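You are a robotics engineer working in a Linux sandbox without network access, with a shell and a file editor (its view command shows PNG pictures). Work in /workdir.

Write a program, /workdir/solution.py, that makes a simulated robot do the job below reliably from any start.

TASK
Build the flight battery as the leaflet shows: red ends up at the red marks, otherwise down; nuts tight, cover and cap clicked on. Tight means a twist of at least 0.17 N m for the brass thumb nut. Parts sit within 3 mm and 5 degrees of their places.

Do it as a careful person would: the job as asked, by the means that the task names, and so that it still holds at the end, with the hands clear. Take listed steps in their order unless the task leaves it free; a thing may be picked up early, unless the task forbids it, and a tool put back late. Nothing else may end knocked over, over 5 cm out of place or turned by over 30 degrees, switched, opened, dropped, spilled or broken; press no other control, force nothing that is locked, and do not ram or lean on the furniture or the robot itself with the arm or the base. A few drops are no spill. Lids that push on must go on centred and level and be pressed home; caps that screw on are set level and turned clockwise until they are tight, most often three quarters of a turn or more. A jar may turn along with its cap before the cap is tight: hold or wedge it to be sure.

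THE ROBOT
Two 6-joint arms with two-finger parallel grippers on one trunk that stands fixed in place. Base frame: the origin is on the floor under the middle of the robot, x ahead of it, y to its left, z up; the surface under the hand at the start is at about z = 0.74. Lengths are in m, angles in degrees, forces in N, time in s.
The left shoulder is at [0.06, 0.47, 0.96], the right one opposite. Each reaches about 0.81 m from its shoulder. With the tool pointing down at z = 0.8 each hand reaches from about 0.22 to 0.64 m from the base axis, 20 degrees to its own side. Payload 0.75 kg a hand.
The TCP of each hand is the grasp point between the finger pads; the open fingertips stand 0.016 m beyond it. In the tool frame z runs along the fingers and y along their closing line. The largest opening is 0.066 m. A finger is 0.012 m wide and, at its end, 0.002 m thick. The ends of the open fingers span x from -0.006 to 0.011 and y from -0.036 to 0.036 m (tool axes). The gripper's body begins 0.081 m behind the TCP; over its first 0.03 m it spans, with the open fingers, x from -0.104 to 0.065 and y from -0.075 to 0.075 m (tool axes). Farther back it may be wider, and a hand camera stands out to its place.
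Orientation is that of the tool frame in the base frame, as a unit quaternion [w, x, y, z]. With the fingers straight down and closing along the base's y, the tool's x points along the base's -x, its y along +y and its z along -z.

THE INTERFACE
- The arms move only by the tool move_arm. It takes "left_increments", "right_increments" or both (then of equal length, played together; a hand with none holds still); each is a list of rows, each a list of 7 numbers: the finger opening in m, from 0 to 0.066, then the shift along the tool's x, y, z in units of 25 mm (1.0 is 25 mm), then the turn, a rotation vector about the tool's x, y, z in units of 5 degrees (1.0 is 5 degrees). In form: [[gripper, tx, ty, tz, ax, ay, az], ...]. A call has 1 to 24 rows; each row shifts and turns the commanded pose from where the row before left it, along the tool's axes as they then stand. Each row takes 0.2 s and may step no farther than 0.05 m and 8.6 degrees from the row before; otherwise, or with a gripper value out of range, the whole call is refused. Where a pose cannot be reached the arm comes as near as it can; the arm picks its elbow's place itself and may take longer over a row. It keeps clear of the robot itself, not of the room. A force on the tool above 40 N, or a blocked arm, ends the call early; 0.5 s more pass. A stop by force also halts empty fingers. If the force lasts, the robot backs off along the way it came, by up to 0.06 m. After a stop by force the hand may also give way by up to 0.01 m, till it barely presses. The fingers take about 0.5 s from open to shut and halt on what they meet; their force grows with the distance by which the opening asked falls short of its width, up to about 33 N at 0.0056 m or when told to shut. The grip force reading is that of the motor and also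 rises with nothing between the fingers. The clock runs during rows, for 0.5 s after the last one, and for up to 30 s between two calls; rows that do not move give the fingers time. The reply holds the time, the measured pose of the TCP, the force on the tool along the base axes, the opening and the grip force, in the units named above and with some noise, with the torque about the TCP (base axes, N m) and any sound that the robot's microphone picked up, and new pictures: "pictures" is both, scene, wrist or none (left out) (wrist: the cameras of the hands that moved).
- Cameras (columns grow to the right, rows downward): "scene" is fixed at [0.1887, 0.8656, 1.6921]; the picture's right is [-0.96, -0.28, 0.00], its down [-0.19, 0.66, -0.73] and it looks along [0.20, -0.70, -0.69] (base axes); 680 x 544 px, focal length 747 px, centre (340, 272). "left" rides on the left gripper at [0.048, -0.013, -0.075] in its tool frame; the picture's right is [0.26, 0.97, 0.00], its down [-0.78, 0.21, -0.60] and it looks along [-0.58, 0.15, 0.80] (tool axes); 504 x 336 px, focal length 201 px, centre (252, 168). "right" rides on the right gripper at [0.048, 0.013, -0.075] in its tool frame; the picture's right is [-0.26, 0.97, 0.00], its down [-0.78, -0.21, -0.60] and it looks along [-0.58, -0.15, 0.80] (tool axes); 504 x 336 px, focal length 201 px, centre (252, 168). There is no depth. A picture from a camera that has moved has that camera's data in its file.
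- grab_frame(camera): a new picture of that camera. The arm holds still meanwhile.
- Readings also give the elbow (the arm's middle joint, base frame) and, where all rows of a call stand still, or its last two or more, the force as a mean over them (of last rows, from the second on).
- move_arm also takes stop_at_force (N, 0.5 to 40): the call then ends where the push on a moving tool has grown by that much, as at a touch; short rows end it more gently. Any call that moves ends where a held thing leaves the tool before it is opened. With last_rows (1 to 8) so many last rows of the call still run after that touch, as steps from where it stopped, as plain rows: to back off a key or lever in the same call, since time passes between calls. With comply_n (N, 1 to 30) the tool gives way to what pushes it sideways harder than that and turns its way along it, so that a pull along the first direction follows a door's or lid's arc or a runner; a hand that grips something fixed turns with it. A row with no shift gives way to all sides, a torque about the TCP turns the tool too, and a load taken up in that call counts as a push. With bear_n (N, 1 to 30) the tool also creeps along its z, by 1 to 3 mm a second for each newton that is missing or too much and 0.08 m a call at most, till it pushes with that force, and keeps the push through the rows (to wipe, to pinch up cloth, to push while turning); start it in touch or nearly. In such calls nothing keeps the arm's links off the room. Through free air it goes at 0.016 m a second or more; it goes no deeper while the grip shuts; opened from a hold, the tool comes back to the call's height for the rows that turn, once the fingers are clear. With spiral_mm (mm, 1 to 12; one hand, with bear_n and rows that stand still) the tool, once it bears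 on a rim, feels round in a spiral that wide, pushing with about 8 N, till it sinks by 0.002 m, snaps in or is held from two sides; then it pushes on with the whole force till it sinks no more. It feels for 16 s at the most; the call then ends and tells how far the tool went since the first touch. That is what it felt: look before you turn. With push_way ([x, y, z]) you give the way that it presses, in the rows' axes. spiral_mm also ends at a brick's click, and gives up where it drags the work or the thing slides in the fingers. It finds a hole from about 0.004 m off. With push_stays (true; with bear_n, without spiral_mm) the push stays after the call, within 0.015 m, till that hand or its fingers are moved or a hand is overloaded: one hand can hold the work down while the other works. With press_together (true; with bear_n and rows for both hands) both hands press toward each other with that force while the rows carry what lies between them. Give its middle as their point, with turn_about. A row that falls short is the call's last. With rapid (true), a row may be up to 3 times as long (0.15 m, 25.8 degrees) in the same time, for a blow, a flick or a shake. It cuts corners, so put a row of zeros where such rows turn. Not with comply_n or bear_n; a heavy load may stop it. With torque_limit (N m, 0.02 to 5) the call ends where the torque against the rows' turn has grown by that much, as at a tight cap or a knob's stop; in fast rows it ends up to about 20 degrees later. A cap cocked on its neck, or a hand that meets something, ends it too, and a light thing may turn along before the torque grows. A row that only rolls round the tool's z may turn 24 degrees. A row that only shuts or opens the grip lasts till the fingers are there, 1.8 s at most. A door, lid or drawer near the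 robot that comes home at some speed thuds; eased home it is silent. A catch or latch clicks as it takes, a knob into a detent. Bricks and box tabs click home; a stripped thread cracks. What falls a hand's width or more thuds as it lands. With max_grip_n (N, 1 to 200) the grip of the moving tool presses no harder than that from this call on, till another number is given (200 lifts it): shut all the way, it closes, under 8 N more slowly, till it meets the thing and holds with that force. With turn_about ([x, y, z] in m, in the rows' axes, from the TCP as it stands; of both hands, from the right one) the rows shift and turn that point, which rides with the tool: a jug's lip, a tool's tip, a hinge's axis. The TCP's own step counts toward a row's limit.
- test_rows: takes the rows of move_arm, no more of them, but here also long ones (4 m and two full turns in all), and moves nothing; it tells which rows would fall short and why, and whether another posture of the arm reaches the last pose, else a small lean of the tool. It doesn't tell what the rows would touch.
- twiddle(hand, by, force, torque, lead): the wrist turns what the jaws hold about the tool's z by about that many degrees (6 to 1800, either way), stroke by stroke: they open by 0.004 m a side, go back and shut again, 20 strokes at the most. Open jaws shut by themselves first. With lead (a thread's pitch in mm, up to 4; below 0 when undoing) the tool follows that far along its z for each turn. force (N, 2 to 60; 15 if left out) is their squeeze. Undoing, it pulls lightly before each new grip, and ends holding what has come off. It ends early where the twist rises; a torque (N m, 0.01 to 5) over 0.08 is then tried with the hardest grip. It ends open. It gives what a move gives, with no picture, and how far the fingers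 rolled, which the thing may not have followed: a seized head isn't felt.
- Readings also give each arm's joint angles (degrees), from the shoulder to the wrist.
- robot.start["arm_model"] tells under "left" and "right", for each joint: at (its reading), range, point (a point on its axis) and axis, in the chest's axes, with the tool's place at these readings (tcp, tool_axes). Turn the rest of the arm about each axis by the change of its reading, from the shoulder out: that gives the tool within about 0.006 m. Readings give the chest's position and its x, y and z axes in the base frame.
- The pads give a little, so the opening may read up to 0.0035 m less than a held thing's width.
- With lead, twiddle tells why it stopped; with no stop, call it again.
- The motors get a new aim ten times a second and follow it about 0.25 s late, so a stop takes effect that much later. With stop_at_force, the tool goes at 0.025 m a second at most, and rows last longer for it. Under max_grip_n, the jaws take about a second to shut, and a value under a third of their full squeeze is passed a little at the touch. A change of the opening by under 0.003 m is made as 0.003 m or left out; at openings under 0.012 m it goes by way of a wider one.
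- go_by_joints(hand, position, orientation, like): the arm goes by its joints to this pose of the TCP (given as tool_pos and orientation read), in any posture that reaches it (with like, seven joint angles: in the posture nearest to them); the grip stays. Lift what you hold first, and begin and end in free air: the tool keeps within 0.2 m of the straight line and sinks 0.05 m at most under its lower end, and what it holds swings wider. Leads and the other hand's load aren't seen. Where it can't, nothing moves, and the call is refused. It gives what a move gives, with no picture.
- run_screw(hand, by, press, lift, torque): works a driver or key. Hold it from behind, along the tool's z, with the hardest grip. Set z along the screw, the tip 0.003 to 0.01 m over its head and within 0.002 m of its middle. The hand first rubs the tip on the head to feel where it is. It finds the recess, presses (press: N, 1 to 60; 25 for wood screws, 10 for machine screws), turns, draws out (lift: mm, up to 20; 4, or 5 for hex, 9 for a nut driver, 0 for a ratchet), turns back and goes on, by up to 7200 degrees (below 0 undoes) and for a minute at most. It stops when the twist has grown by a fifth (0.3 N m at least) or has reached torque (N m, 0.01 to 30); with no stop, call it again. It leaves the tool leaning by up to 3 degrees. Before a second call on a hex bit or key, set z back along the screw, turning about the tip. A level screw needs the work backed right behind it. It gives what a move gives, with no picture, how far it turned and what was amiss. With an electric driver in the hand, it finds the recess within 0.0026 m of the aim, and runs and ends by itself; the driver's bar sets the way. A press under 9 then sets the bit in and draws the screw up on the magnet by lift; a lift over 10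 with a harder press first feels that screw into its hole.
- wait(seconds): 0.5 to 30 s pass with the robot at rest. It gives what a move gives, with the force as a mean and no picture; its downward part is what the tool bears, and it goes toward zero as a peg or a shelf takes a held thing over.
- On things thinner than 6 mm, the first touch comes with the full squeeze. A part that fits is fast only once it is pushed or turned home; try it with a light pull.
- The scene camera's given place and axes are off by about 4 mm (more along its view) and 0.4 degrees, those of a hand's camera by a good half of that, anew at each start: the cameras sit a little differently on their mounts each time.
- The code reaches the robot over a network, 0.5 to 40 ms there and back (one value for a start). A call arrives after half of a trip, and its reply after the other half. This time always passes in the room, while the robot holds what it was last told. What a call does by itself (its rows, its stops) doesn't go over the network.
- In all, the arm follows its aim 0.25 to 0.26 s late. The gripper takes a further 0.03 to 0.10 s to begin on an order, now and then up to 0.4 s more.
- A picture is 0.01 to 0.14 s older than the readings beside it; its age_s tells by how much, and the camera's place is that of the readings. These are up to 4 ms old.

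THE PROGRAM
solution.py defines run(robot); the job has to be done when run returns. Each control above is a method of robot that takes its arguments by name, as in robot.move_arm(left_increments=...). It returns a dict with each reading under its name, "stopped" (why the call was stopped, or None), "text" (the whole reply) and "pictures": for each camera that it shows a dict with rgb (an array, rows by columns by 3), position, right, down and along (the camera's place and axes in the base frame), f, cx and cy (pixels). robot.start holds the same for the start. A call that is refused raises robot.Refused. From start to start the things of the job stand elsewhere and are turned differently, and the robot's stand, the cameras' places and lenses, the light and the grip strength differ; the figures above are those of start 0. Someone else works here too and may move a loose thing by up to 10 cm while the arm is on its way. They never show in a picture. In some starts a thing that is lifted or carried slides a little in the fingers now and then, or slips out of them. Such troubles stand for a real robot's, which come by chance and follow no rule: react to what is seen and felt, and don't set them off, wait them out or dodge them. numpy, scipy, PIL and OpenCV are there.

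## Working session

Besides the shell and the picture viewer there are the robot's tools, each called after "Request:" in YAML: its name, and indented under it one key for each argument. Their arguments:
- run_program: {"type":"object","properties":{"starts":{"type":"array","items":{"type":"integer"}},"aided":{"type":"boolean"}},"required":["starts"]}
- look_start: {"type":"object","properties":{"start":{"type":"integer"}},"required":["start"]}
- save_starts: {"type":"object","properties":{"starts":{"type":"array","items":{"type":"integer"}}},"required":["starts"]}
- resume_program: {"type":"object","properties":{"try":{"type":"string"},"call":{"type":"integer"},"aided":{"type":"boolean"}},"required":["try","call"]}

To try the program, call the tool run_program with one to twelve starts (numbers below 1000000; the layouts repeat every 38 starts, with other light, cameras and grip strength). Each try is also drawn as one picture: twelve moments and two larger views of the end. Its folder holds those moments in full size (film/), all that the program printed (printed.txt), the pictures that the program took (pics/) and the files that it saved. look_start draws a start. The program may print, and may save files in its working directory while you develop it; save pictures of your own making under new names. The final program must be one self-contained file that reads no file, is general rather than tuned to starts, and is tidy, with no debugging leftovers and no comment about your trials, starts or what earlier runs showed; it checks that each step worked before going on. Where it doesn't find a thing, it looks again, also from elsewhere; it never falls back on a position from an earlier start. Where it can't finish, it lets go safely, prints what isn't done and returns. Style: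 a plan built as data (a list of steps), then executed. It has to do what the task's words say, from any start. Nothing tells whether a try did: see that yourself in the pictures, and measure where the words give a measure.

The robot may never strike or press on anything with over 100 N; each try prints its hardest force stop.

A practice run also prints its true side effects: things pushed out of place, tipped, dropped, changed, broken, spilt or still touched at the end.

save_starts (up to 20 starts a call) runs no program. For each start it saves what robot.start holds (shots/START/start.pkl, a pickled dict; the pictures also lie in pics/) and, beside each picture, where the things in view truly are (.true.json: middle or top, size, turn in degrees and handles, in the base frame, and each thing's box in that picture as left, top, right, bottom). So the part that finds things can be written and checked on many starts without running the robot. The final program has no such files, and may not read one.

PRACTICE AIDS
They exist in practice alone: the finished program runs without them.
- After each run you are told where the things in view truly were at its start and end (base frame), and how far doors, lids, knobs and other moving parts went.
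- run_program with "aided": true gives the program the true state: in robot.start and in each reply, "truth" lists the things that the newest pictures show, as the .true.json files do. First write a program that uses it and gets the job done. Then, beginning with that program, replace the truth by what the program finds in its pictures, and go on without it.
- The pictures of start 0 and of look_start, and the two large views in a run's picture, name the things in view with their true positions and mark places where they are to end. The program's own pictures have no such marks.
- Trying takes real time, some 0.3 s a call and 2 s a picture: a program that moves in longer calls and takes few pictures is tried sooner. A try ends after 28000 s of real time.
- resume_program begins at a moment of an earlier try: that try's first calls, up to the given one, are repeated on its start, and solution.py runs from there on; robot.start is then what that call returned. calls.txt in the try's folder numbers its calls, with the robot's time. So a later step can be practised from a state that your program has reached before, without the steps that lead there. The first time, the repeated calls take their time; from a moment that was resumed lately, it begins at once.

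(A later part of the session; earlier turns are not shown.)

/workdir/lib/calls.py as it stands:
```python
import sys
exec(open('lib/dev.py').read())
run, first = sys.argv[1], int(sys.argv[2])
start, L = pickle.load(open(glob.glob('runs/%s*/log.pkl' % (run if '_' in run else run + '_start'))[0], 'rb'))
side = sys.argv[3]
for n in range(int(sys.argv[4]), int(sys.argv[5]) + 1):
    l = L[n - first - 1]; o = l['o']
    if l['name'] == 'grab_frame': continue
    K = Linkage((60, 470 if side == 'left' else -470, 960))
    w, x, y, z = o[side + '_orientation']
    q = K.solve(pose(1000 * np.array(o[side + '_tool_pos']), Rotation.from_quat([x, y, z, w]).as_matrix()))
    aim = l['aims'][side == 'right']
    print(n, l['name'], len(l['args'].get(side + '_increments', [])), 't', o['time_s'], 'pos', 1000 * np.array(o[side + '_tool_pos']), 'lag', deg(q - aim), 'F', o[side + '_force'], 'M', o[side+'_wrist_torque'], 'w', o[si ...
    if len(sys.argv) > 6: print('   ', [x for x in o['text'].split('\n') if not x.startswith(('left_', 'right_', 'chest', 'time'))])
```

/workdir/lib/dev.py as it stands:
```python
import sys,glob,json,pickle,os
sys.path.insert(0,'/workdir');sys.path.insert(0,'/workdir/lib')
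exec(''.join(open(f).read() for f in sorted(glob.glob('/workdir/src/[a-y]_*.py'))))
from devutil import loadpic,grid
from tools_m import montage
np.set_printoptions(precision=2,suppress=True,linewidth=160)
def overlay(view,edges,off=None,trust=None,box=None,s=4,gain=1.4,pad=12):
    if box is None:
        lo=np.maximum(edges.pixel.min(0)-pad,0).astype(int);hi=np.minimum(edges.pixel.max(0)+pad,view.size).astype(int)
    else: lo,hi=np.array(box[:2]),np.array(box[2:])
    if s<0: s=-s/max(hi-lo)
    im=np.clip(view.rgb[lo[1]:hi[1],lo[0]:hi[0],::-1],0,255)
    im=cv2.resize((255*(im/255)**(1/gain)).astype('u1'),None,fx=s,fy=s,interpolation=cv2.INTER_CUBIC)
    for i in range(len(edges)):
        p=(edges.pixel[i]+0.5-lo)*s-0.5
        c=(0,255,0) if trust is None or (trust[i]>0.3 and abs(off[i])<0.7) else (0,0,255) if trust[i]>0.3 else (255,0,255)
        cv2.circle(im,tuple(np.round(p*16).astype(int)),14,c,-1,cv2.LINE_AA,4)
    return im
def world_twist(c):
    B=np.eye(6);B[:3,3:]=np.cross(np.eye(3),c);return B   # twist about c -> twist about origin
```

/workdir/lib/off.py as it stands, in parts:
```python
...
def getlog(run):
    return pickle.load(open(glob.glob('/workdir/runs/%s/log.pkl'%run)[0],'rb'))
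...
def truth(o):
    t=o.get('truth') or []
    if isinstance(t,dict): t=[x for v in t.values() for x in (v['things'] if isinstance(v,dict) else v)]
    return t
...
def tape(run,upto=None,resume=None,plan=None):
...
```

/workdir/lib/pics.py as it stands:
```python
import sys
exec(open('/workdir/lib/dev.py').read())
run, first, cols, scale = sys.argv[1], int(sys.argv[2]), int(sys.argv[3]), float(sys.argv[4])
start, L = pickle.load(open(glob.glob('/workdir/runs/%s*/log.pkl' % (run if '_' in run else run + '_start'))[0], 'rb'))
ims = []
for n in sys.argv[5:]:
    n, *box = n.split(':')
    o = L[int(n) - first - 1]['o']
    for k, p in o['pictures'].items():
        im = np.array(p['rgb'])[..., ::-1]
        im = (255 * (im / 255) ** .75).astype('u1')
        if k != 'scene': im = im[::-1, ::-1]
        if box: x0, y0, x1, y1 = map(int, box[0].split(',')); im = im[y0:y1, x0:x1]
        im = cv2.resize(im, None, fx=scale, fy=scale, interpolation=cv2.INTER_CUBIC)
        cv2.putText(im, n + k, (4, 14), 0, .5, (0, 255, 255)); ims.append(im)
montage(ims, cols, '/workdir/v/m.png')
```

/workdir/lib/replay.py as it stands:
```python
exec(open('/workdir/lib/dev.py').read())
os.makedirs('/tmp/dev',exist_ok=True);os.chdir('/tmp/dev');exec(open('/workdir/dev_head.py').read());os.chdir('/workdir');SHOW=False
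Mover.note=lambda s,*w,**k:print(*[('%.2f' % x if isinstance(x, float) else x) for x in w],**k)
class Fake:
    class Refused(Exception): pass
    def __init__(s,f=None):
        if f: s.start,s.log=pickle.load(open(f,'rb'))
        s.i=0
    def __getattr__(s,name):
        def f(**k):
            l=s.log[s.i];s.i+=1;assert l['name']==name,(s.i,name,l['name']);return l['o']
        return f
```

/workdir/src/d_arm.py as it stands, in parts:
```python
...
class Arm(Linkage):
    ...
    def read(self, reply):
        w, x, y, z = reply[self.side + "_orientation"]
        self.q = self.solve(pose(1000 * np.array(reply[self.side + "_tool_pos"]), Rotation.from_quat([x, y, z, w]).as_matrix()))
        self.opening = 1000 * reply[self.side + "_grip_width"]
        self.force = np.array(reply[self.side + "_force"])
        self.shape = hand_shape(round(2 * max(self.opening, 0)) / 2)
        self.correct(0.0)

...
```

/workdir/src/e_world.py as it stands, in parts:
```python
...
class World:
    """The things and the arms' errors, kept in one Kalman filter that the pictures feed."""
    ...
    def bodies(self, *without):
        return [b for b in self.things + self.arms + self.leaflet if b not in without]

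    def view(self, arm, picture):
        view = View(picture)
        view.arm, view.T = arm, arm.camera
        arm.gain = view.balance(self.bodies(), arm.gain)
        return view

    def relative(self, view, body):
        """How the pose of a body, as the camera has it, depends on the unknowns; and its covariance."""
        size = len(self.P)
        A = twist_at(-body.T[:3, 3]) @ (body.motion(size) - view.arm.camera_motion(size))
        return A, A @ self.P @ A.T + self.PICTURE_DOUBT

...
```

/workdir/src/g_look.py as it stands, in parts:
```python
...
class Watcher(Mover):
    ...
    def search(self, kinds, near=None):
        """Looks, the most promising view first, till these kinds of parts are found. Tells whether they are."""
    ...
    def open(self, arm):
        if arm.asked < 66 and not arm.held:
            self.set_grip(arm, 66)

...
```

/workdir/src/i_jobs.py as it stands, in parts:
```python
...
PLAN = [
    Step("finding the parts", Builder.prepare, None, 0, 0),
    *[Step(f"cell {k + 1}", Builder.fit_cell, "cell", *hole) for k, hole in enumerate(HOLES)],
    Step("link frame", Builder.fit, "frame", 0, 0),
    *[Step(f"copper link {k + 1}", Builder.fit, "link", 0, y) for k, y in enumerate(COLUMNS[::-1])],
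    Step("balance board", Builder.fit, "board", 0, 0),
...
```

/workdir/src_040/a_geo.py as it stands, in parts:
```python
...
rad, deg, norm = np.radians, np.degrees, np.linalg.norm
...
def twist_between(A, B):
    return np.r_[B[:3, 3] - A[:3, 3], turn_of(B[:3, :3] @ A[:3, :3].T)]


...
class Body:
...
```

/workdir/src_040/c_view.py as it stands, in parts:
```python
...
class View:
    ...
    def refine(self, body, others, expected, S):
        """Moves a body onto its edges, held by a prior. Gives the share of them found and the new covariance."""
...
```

Request:
run_program:
  starts: [4,5,7,8,10,11,12,14,15,16,17,18]
  aided: true

```text
start 4: the program ran to its end; ended at 375 s after 235 calls; force stops 0; side effects: none; picture: runs/041_start4/film.png
truly, at the start (base frame, m): round cell middle [0.424, 0.241, 0.781], turned 61.0 degrees; round cell middle [0.468, 0.217, 0.781], turned 61.0 degrees; round cell middle [0.4, 0.197, 0.781], turned 61.0 degrees; round cell middle [0.444, 0.173, 0.781], turned 61.0 degrees; round cell middle [0.376, 0.153, 0.781], turned 61.0 degrees; round cell middle [0.42, 0.13, 0.781], turned 61.0 degrees; round cell middle [0.352, 0.11, 0.781], turned 61.0 degrees; round cell middle [0.396, 0.086, 0.781], turned 61.0 degrees; link frame middle [0.635, 0.26, 0.748], turned -91.0 degrees; copper link middle [0.425, -0.078, 0.746], turned -95.0 degrees; copper link middle [0.384, -0.121, 0.746], turned -61.0 degrees; copper link middle [0.455, -0.222, 0.746], turned -103.0 degrees; copper link middle [0.381, -0.33, 0.746], turned -59.0 degrees; balance board middle [0.548, -0.242, 0.756], turned -91.0 degrees; brass thumb nut middle [0.467, -0.383, 0.747], turned -100.0 degrees; brass thumb nut middle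 [0.616, -0.375, 0.747], turned -90.0 degrees
truly, at the end (base frame, m): round cell middle [0.587, -0.068, 0.786], turned 146.0 degrees; round cell middle [0.586, -0.021, 0.814], turned 169.0 degrees; round cell middle [0.562, -0.067, 0.786], turned 149.0 degrees; round cell middle [0.674, -0.023, 0.75], turned 114.0 degrees; round cell middle [0.587, -0.043, 0.786], turned -34.0 degrees; round cell middle [0.42, 0.129, 0.781], turned 61.0 degrees; round cell middle [0.562, -0.042, 0.786], turned -22.0 degrees; round cell middle [0.396, 0.086, 0.781], turned 61.0 degrees; link frame middle [0.635, 0.26, 0.748], turned -91.0 degrees; copper link middle [0.425, -0.078, 0.746], turned -95.0 degrees; copper link middle [0.384, -0.121, 0.746], turned -61.0 degrees; copper link middle [0.455, -0.222, 0.746], turned -103.0 degrees; copper link middle [0.381, -0.33, 0.746], turned -59.0 degrees; balance board middle [0.548, -0.242, 0.756], turned -91.0 degrees; brass thumb nut middle [0.467, -0.383, 0.747], turned -100.0 degrees; brass thumb nut middle [0.616, -0.375, 0.747], turned -90.0 degrees
cell 5: the cell, red up does not sit in its place
cell 5: the cell, red up is not where it was
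cell 5: the cell, red up does not sit in its place
cell 5: the cell, red up is not where it was
NOT DONE from cell 5
235 32

start 5: the program ran to its end; ended at 436 s after 262 calls; force stops 0; side effects: none; picture: runs/041_start5/film.png
truly, at the start (base frame, m): round cell middle [0.514, 0.331, 0.781], turned 73.0 degrees; round cell middle [0.562, 0.317, 0.781], turned 73.0 degrees; round cell middle [0.499, 0.283, 0.781], turned 73.0 degrees; round cell middle [0.547, 0.269, 0.781], turned 73.0 degrees; round cell middle [0.485, 0.236, 0.781], turned 73.0 degrees; round cell middle [0.533, 0.221, 0.781], turned 73.0 degrees; round cell middle [0.471, 0.188, 0.781], turned 73.0 degrees; round cell middle [0.519, 0.173, 0.781], turned 73.0 degrees; link frame middle [0.665, 0.218, 0.748], turned -90.0 degrees; copper link middle [0.432, -0.147, 0.746], turned -69.0 degrees; copper link middle [0.445, -0.233, 0.746], turned -93.0 degrees; copper link middle [0.382, -0.285, 0.746], turned -115.0 degrees; copper link middle [0.352, -0.226, 0.746], turned -88.0 degrees; balance board middle [0.552, -0.264, 0.756], turned -93.0 degrees; brass thumb nut middle [0.429, -0.375, 0.747], turned -96.0 degrees; battery cover middle [0.656, -0.241, 0.78], turned -95.0 degrees
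truly, at the end (base frame, m): round cell middle [0.589, -0.067, 0.786], turned 124.0 degrees; round cell middle [0.588, -0.017, 0.786], turned 146.0 degrees; round cell middle [0.563, -0.067, 0.786], turned 138.0 degrees; round cell middle [0.547, 0.269, 0.781], turned 73.0 degrees; round cell middle [0.419, 0.031, 0.751], turned 14.0 degrees; round cell middle [0.715, -0.012, 0.751], turned -178.0 degrees; round cell middle [0.564, -0.043, 0.786], turned -16.0 degrees; round cell middle [0.588, -0.042, 0.786], turned 44.0 degrees; link frame middle [0.665, 0.218, 0.748], turned -90.0 degrees; copper link middle [0.432, -0.147, 0.746], turned -69.0 degrees; copper link middle [0.445, -0.233, 0.746], turned -93.0 degrees; copper link middle [0.382, -0.285, 0.746], turned -115.0 degrees; copper link middle [0.352, -0.226, 0.746], turned -88.0 degrees; balance board middle [0.552, -0.264, 0.756], turned -93.0 degrees; brass thumb nut middle [0.429, -0.375, 0.747], turned -96.0 degrees; brass thumb nut middle [0.493, -0.382, 0.747], turned -108.0 degrees
cell 3: the cell, red down does not sit in its place
cell 3: the cell, red down is not where it was
cell 3: the cell, red down does not sit in its place
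cell 6: no cell, red down is found
cell 6: no cell, red down is found
cell 6: no cell, red down is found
cell 6: no cell, red down is found
NOT DONE from cell 6
262 31

start 7: the program ran to its end; ended at 290 s after 160 calls; force stops 0; side effects: none; picture: runs/041_start7/film.png
truly, at the start (base frame, m): round cell middle [0.354, 0.152, 0.781], turned 106.0 degrees; round cell middle [0.403, 0.165, 0.781], turned 106.0 degrees; round cell middle [0.368, 0.103, 0.781], turned 106.0 degrees; round cell middle [0.416, 0.117, 0.781], turned 106.0 degrees; round cell middle [0.381, 0.055, 0.781], turned 106.0 degrees; round cell middle [0.429, 0.069, 0.781], turned 106.0 degrees; round cell middle [0.395, 0.007, 0.781], turned 106.0 degrees; round cell middle [0.443, 0.02, 0.781], turned 106.0 degrees; link frame middle [0.639, 0.175, 0.748], turned -100.0 degrees; copper link middle [0.424, -0.154, 0.746], turned -119.0 degrees; copper link middle [0.372, -0.206, 0.746], turned -78.0 degrees; copper link middle [0.426, -0.282, 0.746], turned -99.0 degrees; copper link middle [0.431, -0.334, 0.746], turned -96.0 degrees; balance board middle [0.548, -0.242, 0.756], turned -87.0 degrees; brass thumb nut middle [0.509, -0.406, 0.747], turned -96.0 degrees; brass thumb nut middle [0.584, -0.38, 0.747], turned -106.0 degrees
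truly, at the end (base frame, m): round cell middle [0.588, -0.067, 0.786], turned 36.0 degrees; round cell middle [0.478, -0.079, 0.751], turned 102.0 degrees; round cell middle [0.563, -0.067, 0.786], turned 37.0 degrees; round cell middle [0.416, 0.117, 0.781], turned 106.0 degrees; round cell middle [0.588, -0.043, 0.786], turned 41.0 degrees; round cell middle [0.429, 0.069, 0.781], turned 106.0 degrees; round cell middle [0.395, 0.007, 0.781], turned 106.0 degrees; round cell middle [0.437, 0.024, 0.782], turned 101.0 degrees; link frame middle [0.639, 0.175, 0.748], turned -100.0 degrees; copper link middle [0.424, -0.154, 0.746], turned -119.0 degrees; copper link middle [0.372, -0.206, 0.746], turned -78.0 degrees; copper link middle [0.426, -0.282, 0.746], turned -99.0 degrees; copper link middle [0.431, -0.334, 0.746], turned -96.0 degrees; balance board middle [0.548, -0.242, 0.756], turned -87.0 degrees; brass thumb nut middle [0.509, -0.406, 0.747], turned -96.0 degrees; brass thumb nut middle [0.584, -0.38, 0.747], turned -106.0 degrees
cell 4: the cell, red up does not sit in its place
cell 4: no grip suits the cell, red up
cell 4: no grip suits the cell, red up
cell 4: no grip suits the cell, red up
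NOT DONE from cell 4
160 28

start 8: the program ran to its end; ended at 431 s after 264 calls; force stops 0; side effects: none; picture: runs/041_start8/film.png
truly, at the start (base frame, m): round cell middle [0.432, 0.163, 0.781], turned 58.0 degrees; round cell middle [0.475, 0.136, 0.781], turned 58.0 degrees; round cell middle [0.405, 0.121, 0.781], turned 58.0 degrees; round cell middle [0.448, 0.094, 0.781], turned 58.0 degrees; round cell middle [0.379, 0.079, 0.781], turned 58.0 degrees; round cell middle [0.421, 0.052, 0.781], turned 58.0 degrees; round cell middle [0.352, 0.036, 0.781], turned 58.0 degrees; round cell middle [0.394, 0.01, 0.781], turned 58.0 degrees; link frame middle [0.587, 0.201, 0.748], turned -74.0 degrees; copper link middle [0.401, -0.062, 0.746], turned -81.0 degrees; copper link middle [0.458, -0.178, 0.746], turned -113.0 degrees; copper link middle [0.361, -0.181, 0.746], turned -81.0 degrees; copper link middle [0.404, -0.234, 0.746], turned -114.0 degrees; balance board middle [0.548, -0.249, 0.756], turned -87.0 degrees; brass thumb nut middle [0.449, -0.375, 0.747], turned -99.0 degrees; brass thumb nut middle [0.615, -0.409, 0.747], turned -72.0 degrees
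truly, at the end (base frame, m): round cell middle [0.588, -0.067, 0.786], turned 147.0 degrees; round cell middle [0.653, -0.097, 0.75], turned -125.0 degrees; round cell middle [0.563, -0.067, 0.786], turned 150.0 degrees; round cell middle [0.588, -0.017, 0.786], turned 146.0 degrees; round cell middle [0.588, -0.042, 0.786], turned 124.0 degrees; round cell middle [0.563, -0.018, 0.786], turned -17.0 degrees; round cell middle [0.563, -0.043, 0.786], turned -11.0 degrees; round cell middle [0.588, 0.007, 0.786], turned -7.0 degrees; link frame middle [0.587, 0.201, 0.748], turned -74.0 degrees; copper link middle [0.401, -0.062, 0.746], turned -81.0 degrees; copper link middle [0.458, -0.178, 0.746], turned -113.0 degrees; copper link middle [0.361, -0.181, 0.746], turned -81.0 degrees; copper link middle [0.404, -0.234, 0.746], turned -114.0 degrees; balance board middle [0.548, -0.249, 0.756], turned -87.0 degrees; brass thumb nut middle [0.449, -0.375, 0.747], turned -99.0 degrees; brass thumb nut middle [0.615, -0.409, 0.747], turned -72.0 degrees
cell 5: the cell, red up does not sit in its place
cell 8: no cell, red up is found
cell 8: no cell, red up is found
cell 8: no cell, red up is found
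cell 8: no cell, red up is found
NOT DONE from cell 8
264 31

start 10: the program ran to its end; ended at 1656 s after 932 calls; force stops 0; side effects: none; picture: runs/041_start10/film.png
truly, at the start (base frame, m): round cell middle [0.481, 0.322, 0.781], turned 70.0 degrees; round cell middle [0.528, 0.305, 0.781], turned 70.0 degrees; round cell middle [0.465, 0.275, 0.781], turned 70.0 degrees; round cell middle [0.512, 0.258, 0.781], turned 70.0 degrees; round cell middle [0.448, 0.228, 0.781], turned 70.0 degrees; round cell middle [0.495, 0.211, 0.781], turned 70.0 degrees; round cell middle [0.431, 0.181, 0.781], turned 70.0 degrees; round cell middle [0.478, 0.164, 0.781], turned 70.0 degrees; link frame middle [0.603, 0.179, 0.748], turned -91.0 degrees; copper link middle [0.469, -0.084, 0.746], turned -128.0 degrees; copper link middle [0.375, -0.17, 0.746], turned -116.0 degrees; copper link middle [0.468, -0.181, 0.746], turned -98.0 degrees; copper link middle [0.362, -0.246, 0.746], turned -116.0 degrees; balance board middle [0.545, -0.265, 0.756], turned -86.0 degrees; brass thumb nut middle [0.56, -0.419, 0.747], turned -82.0 degrees; brass thumb nut middle [0.622, -0.389, 0.747], turned -111.0 degrees
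truly, at the end (base frame, m): battery cover middle [0.574, -0.031, 0.822], turned -90.0 degrees; connector cap middle [0.575, -0.031, 0.869], turned -53.0 degrees; cell holder middle [0.48, 0.243, 0.751], turned -110.0 degrees; thumb nut middle [0.47, -0.478, 0.749], turned -90.0 degrees; thumb nut middle [0.528, -0.478, 0.749], turned -90.0 degrees; thumb nut middle [0.47, -0.535, 0.749], turned -90.0 degrees; thumb nut middle [0.528, -0.535, 0.749], turned -90.0 degrees; stub aerial middle [0.59, -0.475, 0.761], turned -90.0 degrees; nose camera middle [0.586, -0.535, 0.752], turned -90.0 degrees; motor arm middle [0.47, -0.642, 0.754], turned -90.0 degrees; small battery middle [0.655, -0.505, 0.753], turned -90.0 degrees; battery base middle [0.574, -0.031, 0.799], turned -90.0 degrees; scrap tray middle [0.655, 0.525, 0.754], turned -90.0 degrees
932 74

start 11: the program ran to its end; ended at 454 s after 267 calls; force stops 0; side effects: none; picture: runs/041_start11/film.png
truly, at the start (base frame, m): round cell middle [0.394, 0.271, 0.781], turned 88.0 degrees; round cell middle [0.444, 0.269, 0.781], turned 88.0 degrees; round cell middle [0.392, 0.221, 0.781], turned 88.0 degrees; round cell middle [0.442, 0.219, 0.781], turned 88.0 degrees; round cell middle [0.39, 0.171, 0.781], turned 88.0 degrees; round cell middle [0.44, 0.169, 0.781], turned 88.0 degrees; round cell middle [0.389, 0.121, 0.781], turned 88.0 degrees; round cell middle [0.439, 0.119, 0.781], turned 88.0 degrees; link frame middle [0.591, 0.26, 0.748], turned -121.0 degrees; copper link middle [0.433, -0.123, 0.746], turned -124.0 degrees; copper link middle [0.457, -0.229, 0.746], turned -56.0 degrees; copper link middle [0.367, -0.247, 0.746], turned -107.0 degrees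; copper link middle [0.41, -0.294, 0.746], turned -79.0 degrees; balance board middle [0.566, -0.264, 0.756], turned -90.0 degrees; brass thumb nut middle [0.427, -0.34, 0.747], turned -87.0 degrees; brass thumb nut middle [0.735, -0.342, 0.747], turned -102.0 degrees
truly, at the end (base frame, m): round cell middle [0.588, -0.067, 0.786], turned 146.0 degrees; round cell middle [0.562, -0.044, 0.786], turned -169.0 degrees; round cell middle [0.564, -0.067, 0.786], turned 147.0 degrees; round cell middle [0.675, -0.067, 0.751], turned -120.0 degrees; round cell middle [0.589, -0.042, 0.786], turned 38.0 degrees; round cell middle [0.571, -0.025, 0.813], turned -177.0 degrees; round cell middle [0.589, -0.017, 0.786], turned 17.0 degrees; round cell middle [0.439, 0.119, 0.781], turned 88.0 degrees; link frame middle [0.591, 0.26, 0.748], turned -121.0 degrees; copper link middle [0.433, -0.123, 0.746], turned -124.0 degrees; copper link middle [0.41, -0.294, 0.746], turned -79.0 degrees; balance board middle [0.566, -0.264, 0.756], turned -90.0 degrees; brass thumb nut middle [0.427, -0.34, 0.747], turned -87.0 degrees; brass thumb nut middle [0.735, -0.342, 0.747], turned -102.0 degrees; battery cover middle [0.641, -0.242, 0.78], turned -86.0 degrees; connector cap middle [0.657, -0.416, 0.747], turned -115.0 degrees
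cell 5: the cell, red up does not sit in its place
cell 6: the cell, red down does not sit in its place
cell 6: no grip suits the cell, red down
cell 6: no grip suits the cell, red down
cell 6: no grip suits the cell, red down
NOT DONE from cell 6
267 38

start 12: the program ran to its end; ended at 463 s after 277 calls; force stops 0; side effects: none; picture: runs/041_start12/film.png
truly, at the start (base frame, m): round cell middle [0.339, 0.239, 0.781], turned 129.0 degrees; round cell middle [0.378, 0.27, 0.781], turned 129.0 degrees; round cell middle [0.37, 0.2, 0.781], turned 129.0 degrees; round cell middle [0.409, 0.231, 0.781], turned 129.0 degrees; round cell middle [0.402, 0.161, 0.781], turned 129.0 degrees; round cell middle [0.441, 0.192, 0.781], turned 129.0 degrees; round cell middle [0.433, 0.122, 0.781], turned 129.0 degrees; round cell middle [0.472, 0.153, 0.781], turned 129.0 degrees; link frame middle [0.657, 0.223, 0.748], turned -75.0 degrees; copper link middle [0.445, -0.176, 0.746], turned -90.0 degrees; copper link middle [0.381, -0.172, 0.746], turned -74.0 degrees; copper link middle [0.413, -0.238, 0.746], turned -124.0 degrees; copper link middle [0.452, -0.367, 0.746], turned -55.0 degrees; balance board middle [0.542, -0.246, 0.756], turned -90.0 degrees; brass thumb nut middle [0.574, -0.397, 0.747], turned -89.0 degrees; brass thumb nut middle [0.631, -0.391, 0.747], turned -97.0 degrees
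truly, at the end (base frame, m): round cell middle [0.588, -0.067, 0.786], turned -142.0 degrees; round cell middle [0.563, -0.042, 0.786], turned -124.0 degrees; round cell middle [0.564, -0.067, 0.786], turned -122.0 degrees; round cell middle [0.588, -0.017, 0.786], turned -102.0 degrees; round cell middle [0.588, -0.042, 0.786], turned -117.0 degrees; round cell middle [0.563, -0.017, 0.786], turned -124.0 degrees; round cell middle [0.44, 0.067, 0.75], turned -23.0 degrees; round cell middle [0.588, 0.007, 0.786], turned -147.0 degrees; link frame middle [0.657, 0.223, 0.748], turned -75.0 degrees; copper link middle [0.445, -0.176, 0.746], turned -90.0 degrees; copper link middle [0.381, -0.172, 0.746], turned -74.0 degrees; copper link middle [0.413, -0.238, 0.746], turned -124.0 degrees; copper link middle [0.452, -0.367, 0.746], turned -55.0 degrees; balance board middle [0.542, -0.246, 0.756], turned -90.0 degrees; brass thumb nut middle [0.574, -0.397, 0.747], turned -89.0 degrees; brass thumb nut middle [0.631, -0.391, 0.747], turned -97.0 degrees
cell 8: the cell, red up does not sit in its place
cell 8: no cell, red up is found
cell 8: no cell, red up is found
cell 8: no cell, red up is found
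NOT DONE from cell 8
277 32

start 14: the program ran to its end; ended at 428 s after 247 calls; force stops 0; side effects: none; picture: runs/041_start14/film.png
truly, at the start (base frame, m): round cell middle [0.357, 0.187, 0.781], turned 100.0 degrees; round cell middle [0.407, 0.195, 0.781], turned 100.0 degrees; round cell middle [0.366, 0.138, 0.781], turned 100.0 degrees; round cell middle [0.415, 0.146, 0.781], turned 100.0 degrees; round cell middle [0.374, 0.088, 0.781], turned 100.0 degrees; round cell middle [0.423, 0.097, 0.781], turned 100.0 degrees; round cell middle [0.382, 0.039, 0.781], turned 100.0 degrees; round cell middle [0.431, 0.047, 0.781], turned 100.0 degrees; link frame middle [0.533, 0.193, 0.748], turned -69.0 degrees; copper link middle [0.395, -0.059, 0.746], turned -108.0 degrees; copper link middle [0.404, -0.174, 0.746], turned -73.0 degrees; copper link middle [0.448, -0.219, 0.746], turned -76.0 degrees; copper link middle [0.474, -0.344, 0.746], turned -78.0 degrees; balance board middle [0.56, -0.245, 0.756], turned -90.0 degrees; brass thumb nut middle [0.508, -0.411, 0.747], turned -92.0 degrees; brass thumb nut middle [0.562, -0.406, 0.747], turned -97.0 degrees
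truly, at the end (base frame, m): round cell middle [0.588, -0.068, 0.786], turned 30.0 degrees; round cell middle [0.563, -0.042, 0.786], turned -144.0 degrees; round cell middle [0.563, -0.068, 0.786], turned -150.0 degrees; round cell middle [0.588, -0.018, 0.786], turned -149.0 degrees; round cell middle [0.588, -0.043, 0.786], turned 42.0 degrees; round cell middle [0.562, -0.018, 0.786], turned -166.0 degrees; round cell middle [0.382, 0.039, 0.781], turned 100.0 degrees; round cell middle [0.588, 0.007, 0.786], turned 175.0 degrees; link frame middle [0.533, 0.193, 0.748], turned -69.0 degrees; copper link middle [0.395, -0.059, 0.746], turned -108.0 degrees; copper link middle [0.404, -0.174, 0.746], turned -73.0 degrees; copper link middle [0.448, -0.219, 0.746], turned -76.0 degrees; copper link middle [0.474, -0.344, 0.746], turned -78.0 degrees; balance board middle [0.56, -0.245, 0.756], turned -90.0 degrees; brass thumb nut middle [0.508, -0.411, 0.747], turned -92.0 degrees; brass thumb nut middle [0.562, -0.406, 0.747], turned -97.0 degrees
cell 8: the cell, red up is not where it was
cell 8: no cell, red up is found
cell 8: no cell, red up is found
cell 8: no cell, red up is found
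NOT DONE from cell 8
247 28

start 15: the program ran to its end; ended at 687 s after 393 calls; force stops 0; side effects: none; picture: runs/041_start15/film.png
truly, at the start (base frame, m): round cell middle [0.367, 0.235, 0.781], turned 99.0 degrees; round cell middle [0.417, 0.243, 0.781], turned 99.0 degrees; round cell middle [0.375, 0.186, 0.781], turned 99.0 degrees; round cell middle [0.424, 0.193, 0.781], turned 99.0 degrees; round cell middle [0.383, 0.136, 0.781], turned 99.0 degrees; round cell middle [0.432, 0.144, 0.781], turned 99.0 degrees; round cell middle [0.39, 0.087, 0.781], turned 99.0 degrees; round cell middle [0.439, 0.094, 0.781], turned 99.0 degrees; link frame middle [0.584, 0.258, 0.748], turned -124.0 degrees; copper link middle [0.472, -0.097, 0.746], turned -68.0 degrees; copper link middle [0.42, -0.183, 0.746], turned -68.0 degrees; copper link middle [0.343, -0.179, 0.746], turned -60.0 degrees; copper link middle [0.389, -0.262, 0.746], turned -116.0 degrees; balance board middle [0.55, -0.251, 0.756], turned -95.0 degrees; brass thumb nut middle [0.567, -0.419, 0.747], turned -104.0 degrees; brass thumb nut middle [0.547, -0.366, 0.747], turned -91.0 degrees
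truly, at the end (base frame, m): round cell middle [0.587, -0.068, 0.786], turned 30.0 degrees; round cell middle [0.563, -0.044, 0.786], turned -56.0 degrees; round cell middle [0.562, -0.067, 0.786], turned -139.0 degrees; round cell middle [0.694, -0.009, 0.751], turned -158.0 degrees; round cell middle [0.588, -0.042, 0.786], turned 34.0 degrees; round cell middle [0.561, -0.019, 0.787], turned -169.0 degrees; round cell middle [0.553, 0.008, 0.792], turned 62.0 degrees; round cell middle [0.586, 0.013, 0.818], turned 5.0 degrees; link frame middle [0.584, 0.258, 0.748], turned -124.0 degrees; copper link middle [0.472, -0.097, 0.746], turned -68.0 degrees; copper link middle [0.42, -0.183, 0.746], turned -68.0 degrees; copper link middle [0.343, -0.179, 0.746], turned -60.0 degrees; copper link middle [0.389, -0.262, 0.746], turned -116.0 degrees; balance board middle [0.55, -0.251, 0.756], turned -95.0 degrees; brass thumb nut middle [0.567, -0.419, 0.747], turned -104.0 degrees; brass thumb nut middle [0.547, -0.366, 0.747], turned -91.0 degrees
cell 5: the cell, red up does not sit in its place
cell 7: the cell, red down does not sit in its place
cell 7: the cell, red down is not where it was
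cell 7: no cell, red down is found
cell 7: no cell, red down is found
NOT DONE from cell 7
393 45

start 16: the program ran to its end; ended at 1109 s after 618 calls; force stops 0; side effects: none; picture: runs/041_start16/film.png
truly, at the start (base frame, m): round cell middle [0.491, 0.267, 0.781], turned 104.0 degrees; round cell middle [0.54, 0.279, 0.781], turned 104.0 degrees; round cell middle [0.503, 0.218, 0.781], turned 104.0 degrees; round cell middle [0.552, 0.23, 0.781], turned 104.0 degrees; round cell middle [0.515, 0.17, 0.781], turned 104.0 degrees; round cell middle [0.564, 0.181, 0.781], turned 104.0 degrees; round cell middle [0.527, 0.121, 0.781], turned 104.0 degrees; round cell middle [0.575, 0.133, 0.781], turned 104.0 degrees; link frame middle [0.661, 0.205, 0.748], turned -87.0 degrees; copper link middle [0.498, -0.16, 0.746], turned -117.0 degrees; copper link middle [0.413, -0.142, 0.746], turned -77.0 degrees; copper link middle [0.469, -0.258, 0.746], turned -61.0 degrees; copper link middle [0.373, -0.328, 0.746], turned -119.0 degrees; balance board middle [0.586, -0.256, 0.756], turned -90.0 degrees; brass thumb nut middle [0.531, -0.322, 0.747], turned -102.0 degrees; brass thumb nut middle [0.589, -0.382, 0.747], turned -101.0 degrees
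truly, at the end (base frame, m): round cell middle [0.586, -0.067, 0.786], turned 149.0 degrees; round cell middle [0.563, -0.067, 0.786], turned 151.0 degrees; round cell middle [0.652, -0.097, 0.751], turned -129.0 degrees; round cell middle [0.562, -0.017, 0.786], turned 31.0 degrees; round cell middle [0.562, 0.008, 0.786], turned 66.0 degrees; round cell middle [0.587, 0.008, 0.786], turned 42.0 degrees; link frame middle [0.574, -0.029, 0.845], turned -89.0 degrees; copper link middle [0.498, -0.16, 0.746], turned -117.0 degrees; copper link middle [0.469, -0.258, 0.746], turned -61.0 degrees; copper link middle [0.373, -0.328, 0.746], turned -119.0 degrees; balance board middle [0.586, -0.256, 0.756], turned -90.0 degrees; brass thumb nut middle [0.531, -0.322, 0.747], turned -102.0 degrees; brass thumb nut middle [0.589, -0.382, 0.747], turned -101.0 degrees; battery cover middle [0.666, -0.256, 0.78], turned -89.0 degrees; connector cap middle [0.744, -0.357, 0.747], turned -82.0 degrees; cell holder middle [0.533, 0.2, 0.751], turned -77.0 degrees
cell 5: the cell, red up does not sit in its place
cell 5: the fingers do not get round the cell, red up
cell 5: the cell, red up does not sit in its place
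link frame: the frame does not sit in its place
link frame: the frame is not where it was
link frame: no frame is found
link frame: no frame is found
NOT DONE from link frame
618 80

start 17: the program ran to its end; ended at 484 s after 285 calls; force stops 0; side effects: none; picture: runs/041_start17/film.png
truly, at the start (base frame, m): round cell middle [0.426, 0.24, 0.781], turned 55.0 degrees; round cell middle [0.467, 0.211, 0.781], turned 55.0 degrees; round cell middle [0.397, 0.199, 0.781], turned 55.0 degrees; round cell middle [0.438, 0.17, 0.781], turned 55.0 degrees; round cell middle [0.368, 0.158, 0.781], turned 55.0 degrees; round cell middle [0.409, 0.129, 0.781], turned 55.0 degrees; round cell middle [0.339, 0.117, 0.781], turned 55.0 degrees; round cell middle [0.38, 0.088, 0.781], turned 55.0 degrees; link frame middle [0.641, 0.194, 0.748], turned -99.0 degrees; copper link middle [0.419, -0.091, 0.746], turned -65.0 degrees; copper link middle [0.363, -0.165, 0.746], turned -114.0 degrees; copper link middle [0.421, -0.29, 0.746], turned -86.0 degrees; copper link middle [0.48, -0.312, 0.746], turned -51.0 degrees; balance board middle [0.558, -0.254, 0.756], turned -98.0 degrees; brass thumb nut middle [0.542, -0.367, 0.747], turned -118.0 degrees; brass thumb nut middle [0.562, -0.412, 0.747], turned -90.0 degrees
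truly, at the end (base frame, m): round cell middle [0.589, -0.067, 0.786], turned 148.0 degrees; round cell middle [0.636, -0.049, 0.775], turned 27.0 degrees; round cell middle [0.564, -0.066, 0.786], turned 146.0 degrees; round cell middle [0.588, -0.018, 0.786], turned 160.0 degrees; round cell middle [0.589, -0.042, 0.786], turned -37.0 degrees; round cell middle [0.563, -0.017, 0.786], turned 163.0 degrees; round cell middle [0.564, -0.042, 0.786], turned -56.0 degrees; round cell middle [0.563, 0.025, 0.792], turned -118.0 degrees; link frame middle [0.641, 0.194, 0.748], turned -99.0 degrees; copper link middle [0.419, -0.091, 0.746], turned -65.0 degrees; copper link middle [0.363, -0.165, 0.746], turned -114.0 degrees; copper link middle [0.421, -0.29, 0.746], turned -86.0 degrees; copper link middle [0.48, -0.312, 0.746], turned -51.0 degrees; balance board middle [0.558, -0.254, 0.756], turned -98.0 degrees; brass thumb nut middle [0.542, -0.367, 0.747], turned -118.0 degrees; brass thumb nut middle [0.562, -0.412, 0.747], turned -90.0 degrees
cell 5: the cell, red up does not sit in its place
cell 8: no cell, red up is found
cell 8: no cell, red up is found
cell 8: no cell, red up is found
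cell 8: no cell, red up is found
NOT DONE from cell 8
285 39

start 18: the program ran to its end; ended at 446 s after 268 calls; force stops 0; side effects: none; picture: runs/041_start18/film.png
truly, at the start (base frame, m): round cell middle [0.464, 0.289, 0.781], turned 66.0 degrees; round cell middle [0.51, 0.269, 0.781], turned 66.0 degrees; round cell middle [0.444, 0.243, 0.781], turned 66.0 degrees; round cell middle [0.489, 0.223, 0.781], turned 66.0 degrees; round cell middle [0.423, 0.198, 0.781], turned 66.0 degrees; round cell middle [0.469, 0.177, 0.781], turned 66.0 degrees; round cell middle [0.403, 0.152, 0.781], turned 66.0 degrees; round cell middle [0.449, 0.132, 0.781], turned 66.0 degrees; link frame middle [0.615, 0.218, 0.748], turned -89.0 degrees; copper link middle [0.349, -0.067, 0.746], turned -61.0 degrees; copper link middle [0.411, -0.192, 0.746], turned -75.0 degrees; copper link middle [0.473, -0.284, 0.746], turned -65.0 degrees; copper link middle [0.393, -0.282, 0.746], turned -101.0 degrees; balance board middle [0.546, -0.265, 0.756], turned -93.0 degrees; brass thumb nut middle [0.486, -0.404, 0.747], turned -93.0 degrees; brass thumb nut middle [0.571, -0.382, 0.747], turned -102.0 degrees
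truly, at the end (base frame, m): round cell middle [0.587, -0.067, 0.786], turned 148.0 degrees; round cell middle [0.562, -0.015, 0.792], turned 93.0 degrees; round cell middle [0.562, -0.067, 0.786], turned 147.0 degrees; round cell middle [0.624, -0.036, 0.773], turned 88.0 degrees; round cell middle [0.588, -0.041, 0.786], turned -34.0 degrees; round cell middle [0.469, 0.177, 0.781], turned 66.0 degrees; round cell middle [0.563, -0.041, 0.786], turned -56.0 degrees; round cell middle [0.449, 0.132, 0.781], turned 66.0 degrees; link frame middle [0.615, 0.218, 0.748], turned -89.0 degrees; copper link middle [0.349, -0.067, 0.746], turned -61.0 degrees; copper link middle [0.411, -0.192, 0.746], turned -75.0 degrees; copper link middle [0.473, -0.284, 0.746], turned -65.0 degrees; copper link middle [0.393, -0.282, 0.746], turned -101.0 degrees; balance board middle [0.546, -0.265, 0.756], turned -93.0 degrees; brass thumb nut middle [0.486, -0.404, 0.747], turned -93.0 degrees; brass thumb nut middle [0.571, -0.382, 0.747], turned -102.0 degrees
cell 5: the cell, red up does not sit in its place
cell 5: the cell, red up is not seen in the hand
cell 5: the cell, red up does not sit in its place
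cell 5: no grip suits the cell, red up
NOT DONE from cell 5
268 35
```

```bash
cd /workdir; awk '/STATE cell 4/{f=1} f{print} /TROUBLE/{if(f)exit}' runs/041_start8/notes.txt | cut -c1-230
```

```text
140 STATE cell 4
140 choose cell, red up 0.83
140 hold 0.83 [ 0.    0.   62.17] 50.00
144 ends 183 180 0
144 seen 0.98 [467.24 134.39 746.09]
146 ends 126 122 0
146 settle 0 -9.87 146 [ 2.12 -1.48  0.   -0.6  -0.78  0.07]
147 settle 1 -9.92 147 [-0.72  0.42  0.   -0.16  0.03 -0.18]
148 dipped [ 0.83 -0.36 -7.76]
149 settle 0 -1.35 149 [-1.15  0.4  -1.35 -0.11  0.47  0.33]
150 at grip True 0.88 [ 0.92 -0.66  1.08  0.   -0.01 -0.01]
151 shut 19.80 [ 0.81 -0.97  0.7   0.   -0.01 -0.01]
152 STATE lifted
154 post [ 589.72 -166.48  892.27] [ 593.95 -257.51  895.63] 0.62 0.78
158 watch left base True 0.84; 158 watch right base True 0.88; 158 cell, red up 1.00 [True, True] 0.79 0.94 [ 1.46  0.06 -2.19] [-0.04  2.14  0.07]
161 watch left base True 0.80; 161 watch right base True 0.89; 161 cell, red up 0.00 [True, True] 0.77 0.93 [ 1.39 -0.05 -1.98] [ 0.03  2.16 -0.09]
161 settle 0 -39.02 161 [-2.5   5.32  0.   -0.33 -1.45  0.12]
162 feel [ -5.24 -15.    38.15] [-2.6  -1.22 -0.74]
163 feel [-4.11  0.01 23.43] [ 0.99  2.12 -1.26]
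164 feel [-0.72  0.48 22.5 ] [ 2.28  1.56 -1.43]
165 feel end [  6.59  16.06 -17.48] [ 5.28  4.84 -1.04]
165 depths -17.47
165 STATE entered
165 STATE lowered
169 seated cell, red up [False, False] 0.09 0.13 [[0. 0. 0.]] [0. 0. 0.]
169 seated cell, red up [False, None] 0.47 None [[0. 0. 0.]] [0. 0. 0.]
169 seated cell, red up [False, None] 0.04 None [[0. 0. 0.]] [0. 0. 0.]
174 seated cell, red up [False, False] 0.05 0.15 [[0. 0. 0.]] [0. 0. 0.]
174 seated cell, red up [False, True] 0.11 0.70 [[ 1.02  0.16 19.52]] [-1.24  6.9   0.17]
178 seated cell, red up [False, False] 0.07 0.15 [[0. 0. 0.]] [0. 0. 0.]
178 seated cell, red up [False, None] 0.21 None [[0. 0. 0.]] [0. 0. 0.]
178 seated cell, red up [False, None] 0.46 None [[0. 0. 0.]] [0. 0. 0.]
178 TROUBLE cell 5 the cell, red up does not sit in its place
```

```bash
cd /workdir && python3 lib/calls.py 041_start8 0 left 152 165 | cut -c1-200; python3 lib/pics.py 041_start8 0 3 1 157 158 160 161 168 169
```

```text
152 move_arm 6 t 267.5 pos [482.2 140.4 847.2] lag [ 0.15  2.35  0.49  0.57 -0.16 -0.26] F [3.4, -1.3, -5.1] M [-0.09, 0.06, -0.1] w 0.0198 None 
153 move_arm 17 t 271.6 pos [544.4  84.8 936.7] lag [ 13.34 -11.06   0.66 -50.73  35.65  83.71] F [-13.4, 10.4, -2.3] M [0.06, 0.12, -0.14] w 0.0198 None 
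154 move_arm 17 t 275.5 pos [581.6 -26.1 898.7] lag [ 0.02  0.48 -1.23 -0.1   0.76  0.48] F [1.4, -1.9, 8.3] M [0.15, 0.11, 0.03] w 0.0198 None 
155 move_arm 0 t 279.2 pos [581.5 -26.3 898.2] lag [ 0.08  0.49 -1.2  -0.6   0.59  1.08] F [0.5, 0.7, 8.2] M [0.14, 0.11, 0.05] w 0.0195 None 
156 move_arm 0 t 282.3 pos [581.2 -26.8 898.1] lag [ 0.01  0.51 -1.13 -0.15  0.47  0.65] F [0.2, 0.3, 6.4] M [0.07, 0.05, 0.0] w 0.0198 None 
159 move_arm 4 t 284.0 pos [583.6 -26.6 897. ] lag [-0.35 -0.17 -1.72 -0.18  0.45  0.46] F [-5.7, 5.3, 11.5] M [-0.02, 0.17, 0.14] w 0.0198 None 
162 move_arm 16 t 288.0 pos [585.6 -26.8 896. ] lag [-0.05 -2.7  -1.16  1.09 -1.21 -0.56] F [-3.8, 4.3, 21.5] M [-0.05, 0.02, 0.07] w 0.0198 None 
163 move_arm 16 t 291.8 pos [578.  -22.9 882.1] lag [-0.24 -2.34 -1.62  1.38 -1.24 -0.84] F [-6.3, 5.0, 19.5] M [-0.28, -0.24, -0.15] w 0.0198 None 
164 move_arm 16 t 295.5 pos [578.5 -21.4 881. ] lag [-0.32 -2.2  -1.72  1.25 -1.16 -0.5 ] F [2.3, -4.1, 19.5] M [-0.28, -0.13, -0.07] w 0.0198 None 
165 move_arm 16 t 299.2 pos [573.  -11.3 840.8] lag [-0.07  0.1  -0.47 -0.56 -0.45  0.79] F [-6.0, 7.6, 7.9] M [-0.23, -0.19, -0.05] w 0.0198 None 
```

View /workdir/v/m.png

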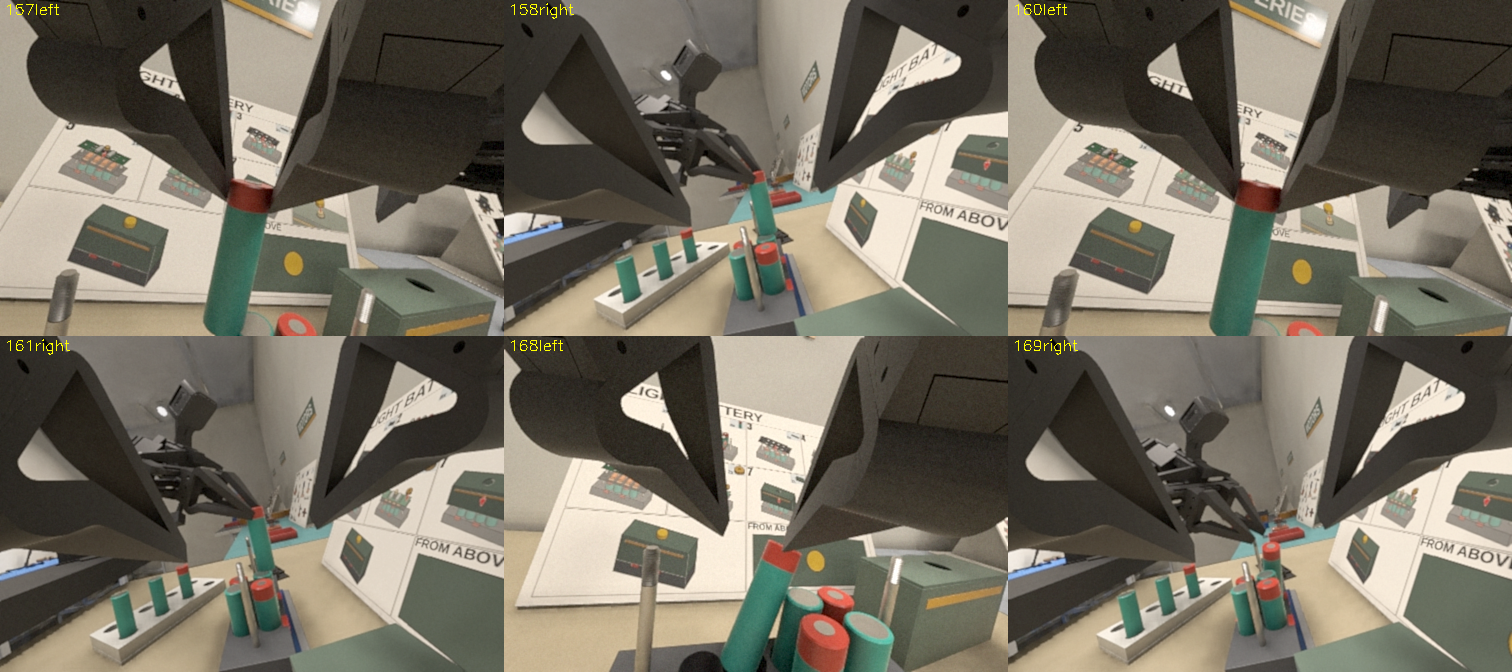

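```bash
cd /workdir && python3 - <<'E'
import re,glob,collections
import numpy as np
D=collections.defaultdict(list)
for f in glob.glob('runs/0[34][09]_*/notes.txt')+glob.glob('runs/041_start10/notes.txt'):
    kind=None;feels=[];hs=[]
    for l in open(f):
        m=re.search(r' choose (\w+)',l)
        if m: kind=m[1];feels=[];hs=[]
        m=re.search(r' feel (end )?\[(.*?)\]',l)
        if m: feels.append(np.array(m[2].split(),float))
        m=re.search(r' settle 0 (\S+)',l)
        if m: last=float(m[1])
        if ' feel' in l and len(feels)==1: hs=last
        if 'STATE entered' in l: D[kind].append((np.linalg.norm(feels[-1][:2]),len(feels),-hs,f.split('/')[1],l.split()[0]))
for k,v in D.items():
    print(k,len(v),'lat',np.percentile([x[0] for x in v],[50,90,100]).round(1),'feels',sorted(collections.Counter(x[1] for x in v).items()),'hover',np.percentile([x[2] for x in v],[0,50,90,100]).round(1),[x[3:] for x in v if x[1]>5])
E
awk '/STATE cell 7/{f=1} f{print} /TROUBLE/{if(f)exit}' runs/041_start14/notes.txt | cut -c1-200;  awk '/STATE cell 3/{f=1} f{print} /TROUBLE/{if(f)exit}' runs/041_start7/notes.txt | cut -c1-200 | tail -18; grep TROUBLE -B3 runs/041_start7/notes.txt | tail -5
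```

```text
cell 103 lat [ 1.3  2.5 20.9] feels [(1, 65), (2, 23), (3, 1), (4, 1), (5, 7), (6, 4), (10, 2)] hover [ 8.5 12.4 14.2 39.2] [('039_start3', '101'), ('040_start13', '63'), ('040_start13', '157'), ('040_start13', '281'), ('041_start10', '189'), ('041_start10', '295')]
frame 12 lat [1.1 1.8 1.9] feels [(2, 8), (3, 3), (4, 1)] hover [ 5.6  9.3 10.9 12.6] []
link 48 lat [1.2 1.8 2.2] feels [(1, 31), (2, 13), (3, 2), (6, 1), (26, 1)] hover [ 3.  10.  12.2 13.7] [('039_start8', '612'), ('040_start13', '468')]
board 12 lat [1.3 1.7 2.2] feels [(2, 7), (3, 5)] hover [-1.8  6.  10.3 10.6] []
nut 21 lat [0.9 1.6 2.4] feels [(1, 17), (2, 4)] hover [ 1.9  8.8 10.8 11.8] []
cover 10 lat [1.8 2.7 3.8] feels [(1, 7), (2, 2), (5, 1)] hover [ 0.9  7.5 13.1 13.7] []
cap 7 lat [0.9 1.2 1.3] feels [(1, 6), (2, 1)] hover [ 5.8 10.4 11.4 11.5] []
241 STATE cell 7
241 choose cell, red up 1.02
241 hold 1.02 [ 0.    0.   62.17] 50.00
245 ends 179 179 0
245 seen 1.00 [382.31  38.06 745.91]
247 gone cell, red up 0.97 45.81
247 TROUBLE cell 8 the cell, red up is not where it was
142 settle 0 -39.54 142 [-1.72  5.29  0.    0.82  0.14 -0.02]
143 feel [-16.84  -2.66  38.45] [-3.5  -2.71 -0.35]
144 feel [-4.68  0.1  30.57] [-0.44 -0.03 -0.82]
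145 feel [ 2.08  2.99 23.29] [ 1.11  1.07 -0.76]
146 feel end [ 17.75   6.32 -18.14] [ 4.92  3.07 -1.16]
146 depths -18.17
146 STATE entered
146 STATE lowered
150 seated cell, red up [False, False] 0.09 0.23 [[0. 0. 0.]] [0. 0. 0.]
150 seated cell, red up [False, None] 0.18 None [[0. 0. 0.]] [0. 0. 0.]
150 seated cell, red up [False, None] 0.11 None [[0. 0. 0.]] [0. 0. 0.]
156 seated cell, red up [False, False] 0.12 0.23 [[0. 0. 0.]] [0. 0. 0.]
156 seated cell, red up [False, None] 0.25 None [[0. 0. 0.]] [0. 0. 0.]
156 seated cell, red up [True, None] 0.85 None [[ 10.61 -10.43   5.75]] [ 8.37  6.82 -0.12]
160 seated cell, red up [False, False] 0.15 0.23 [[0. 0. 0.]] [0. 0. 0.]
160 seated cell, red up [False, None] 0.26 None [[0. 0. 0.]] [0. 0. 0.]
160 seated cell, red up [True, False] 0.73 0.22 [[ 8.73 -7.06  6.87]] [9.68 8.59 0.1 ]
160 TROUBLE cell 4 the cell, red up does not sit in its place
160 fetch cell, red up right -0.08
160 TROUBLE cell 4 no grip suits the cell, red up
160 choose cell, red up -1.12
160 fetch cell, red up right -0.08
160 TROUBLE cell 4 no grip suits the cell, red up
```

```bash
cd /workdir && python3 lib/calls.py 041_start14 0 left 241 247 | cut -c1-200; cat > t.py <<'E'
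exec(open('/workdir/lib/off.py').read())
_s=World.sight
def sight(self,view,body,*a,**k):
    A,S=self.relative(view,body); probe=Body(body.kind,body.shape,body.T); others=self.bodies(body)
    probe.T=view.search(probe,others,S)[1]; view.refine(probe,others,body.T,S); tw=twist_between(body.T,probe.T)
    r=_s(self,view,body,*a,**k); print(body.kind,r,view.share,view.surprise,tw[:3],deg(tw[3:]),np.sqrt(np.diag(S))[:3],deg(np.sqrt(np.diag(S))[3:])); return r
World.sight=sight
import shutil
tape('041_start14',247,241,PLAN[8:9])
st,L=getlog('041_start14')
for n in (244,246): print(L[n]['o']['pictures']['left'].get('age_s'),[ (t['centre'],t['tilt']) for t in truth(L[n]['o']) if t['name']=='round cell' and t['centre'][0]<.5])
E
python3 t.py; python3 lib/pics.py 041_start14 0 2 1.4 245 247
```

```text
242 move_arm 2 t 421.2 pos [582.    8.8 872.3] lag [ 0.23  2.72  0.18 -0.25  0.75  0.46] F [5.2, -3.9, -4.5] M [0.09, 0.06, -0.1] w 0.0359 None 
243 go_by_joints 0 t 421.9 pos [582.4   8.8 872.9] lag [ 0.24  2.64  0.3  -0.24  0.53  0.6 ] F [5.9, -5.4, 0.3] M [0.08, 0.07, 0.0] w 0.0359 None 
244 move_arm 21 t 426.8 pos [383.7  45.2 851.7] lag [-0.19  0.61  0.05  0.61 -0.12 -0.2 ] F [0.4, 0.0, 4.1] M [0.12, 0.06, -0.07] w 0.0359 None 
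246 move_arm 3 t 428.2 pos [382.5  45.7 835. ] lag [-0.19  0.74  0.18  0.64 -0.09 -0.6 ] F [-7.8, 4.3, 1.7] M [0.14, -0.09, 0.06] w 0.0359 None 
choose cell, red up 1.02
hold 1.02 [ 0.    0.   62.17] 50.00
cell, red up True 0.9939577039274925 0.616343322384654 [ 0.11  0.04 -0.52] [-0.03  0.15  0.01] [2.2  2.22 0.75] [0.5  0.47 3.17]
ends 179 179 0
seen 0.99 [382.3   38.03 745.9 ]
cell, red up False 0.9723756906077348 45.58295964029629 [-1.39  0.49 -1.68] [-0.22  0.25  0.79] [0.44 0.65 0.41] [0.35 0.25 3.17]
gone cell, red up 0.97 45.58
cell 8: the cell, red up is not where it was
TROUBLE cell 8 the cell, red up is not where it was
cell 8: no cell, red up is found
TROUBLE cell 8 no cell, red up is found
cell 8: no cell, red up is found
TROUBLE cell 8 no cell, red up is found
cell 8: no cell, red up is found
TROUBLE cell 8 no cell, red up is found
0.115 [([0.382, 0.039, 0.781], 0)]
0.124 [([0.382, 0.039, 0.781], 0)]
```

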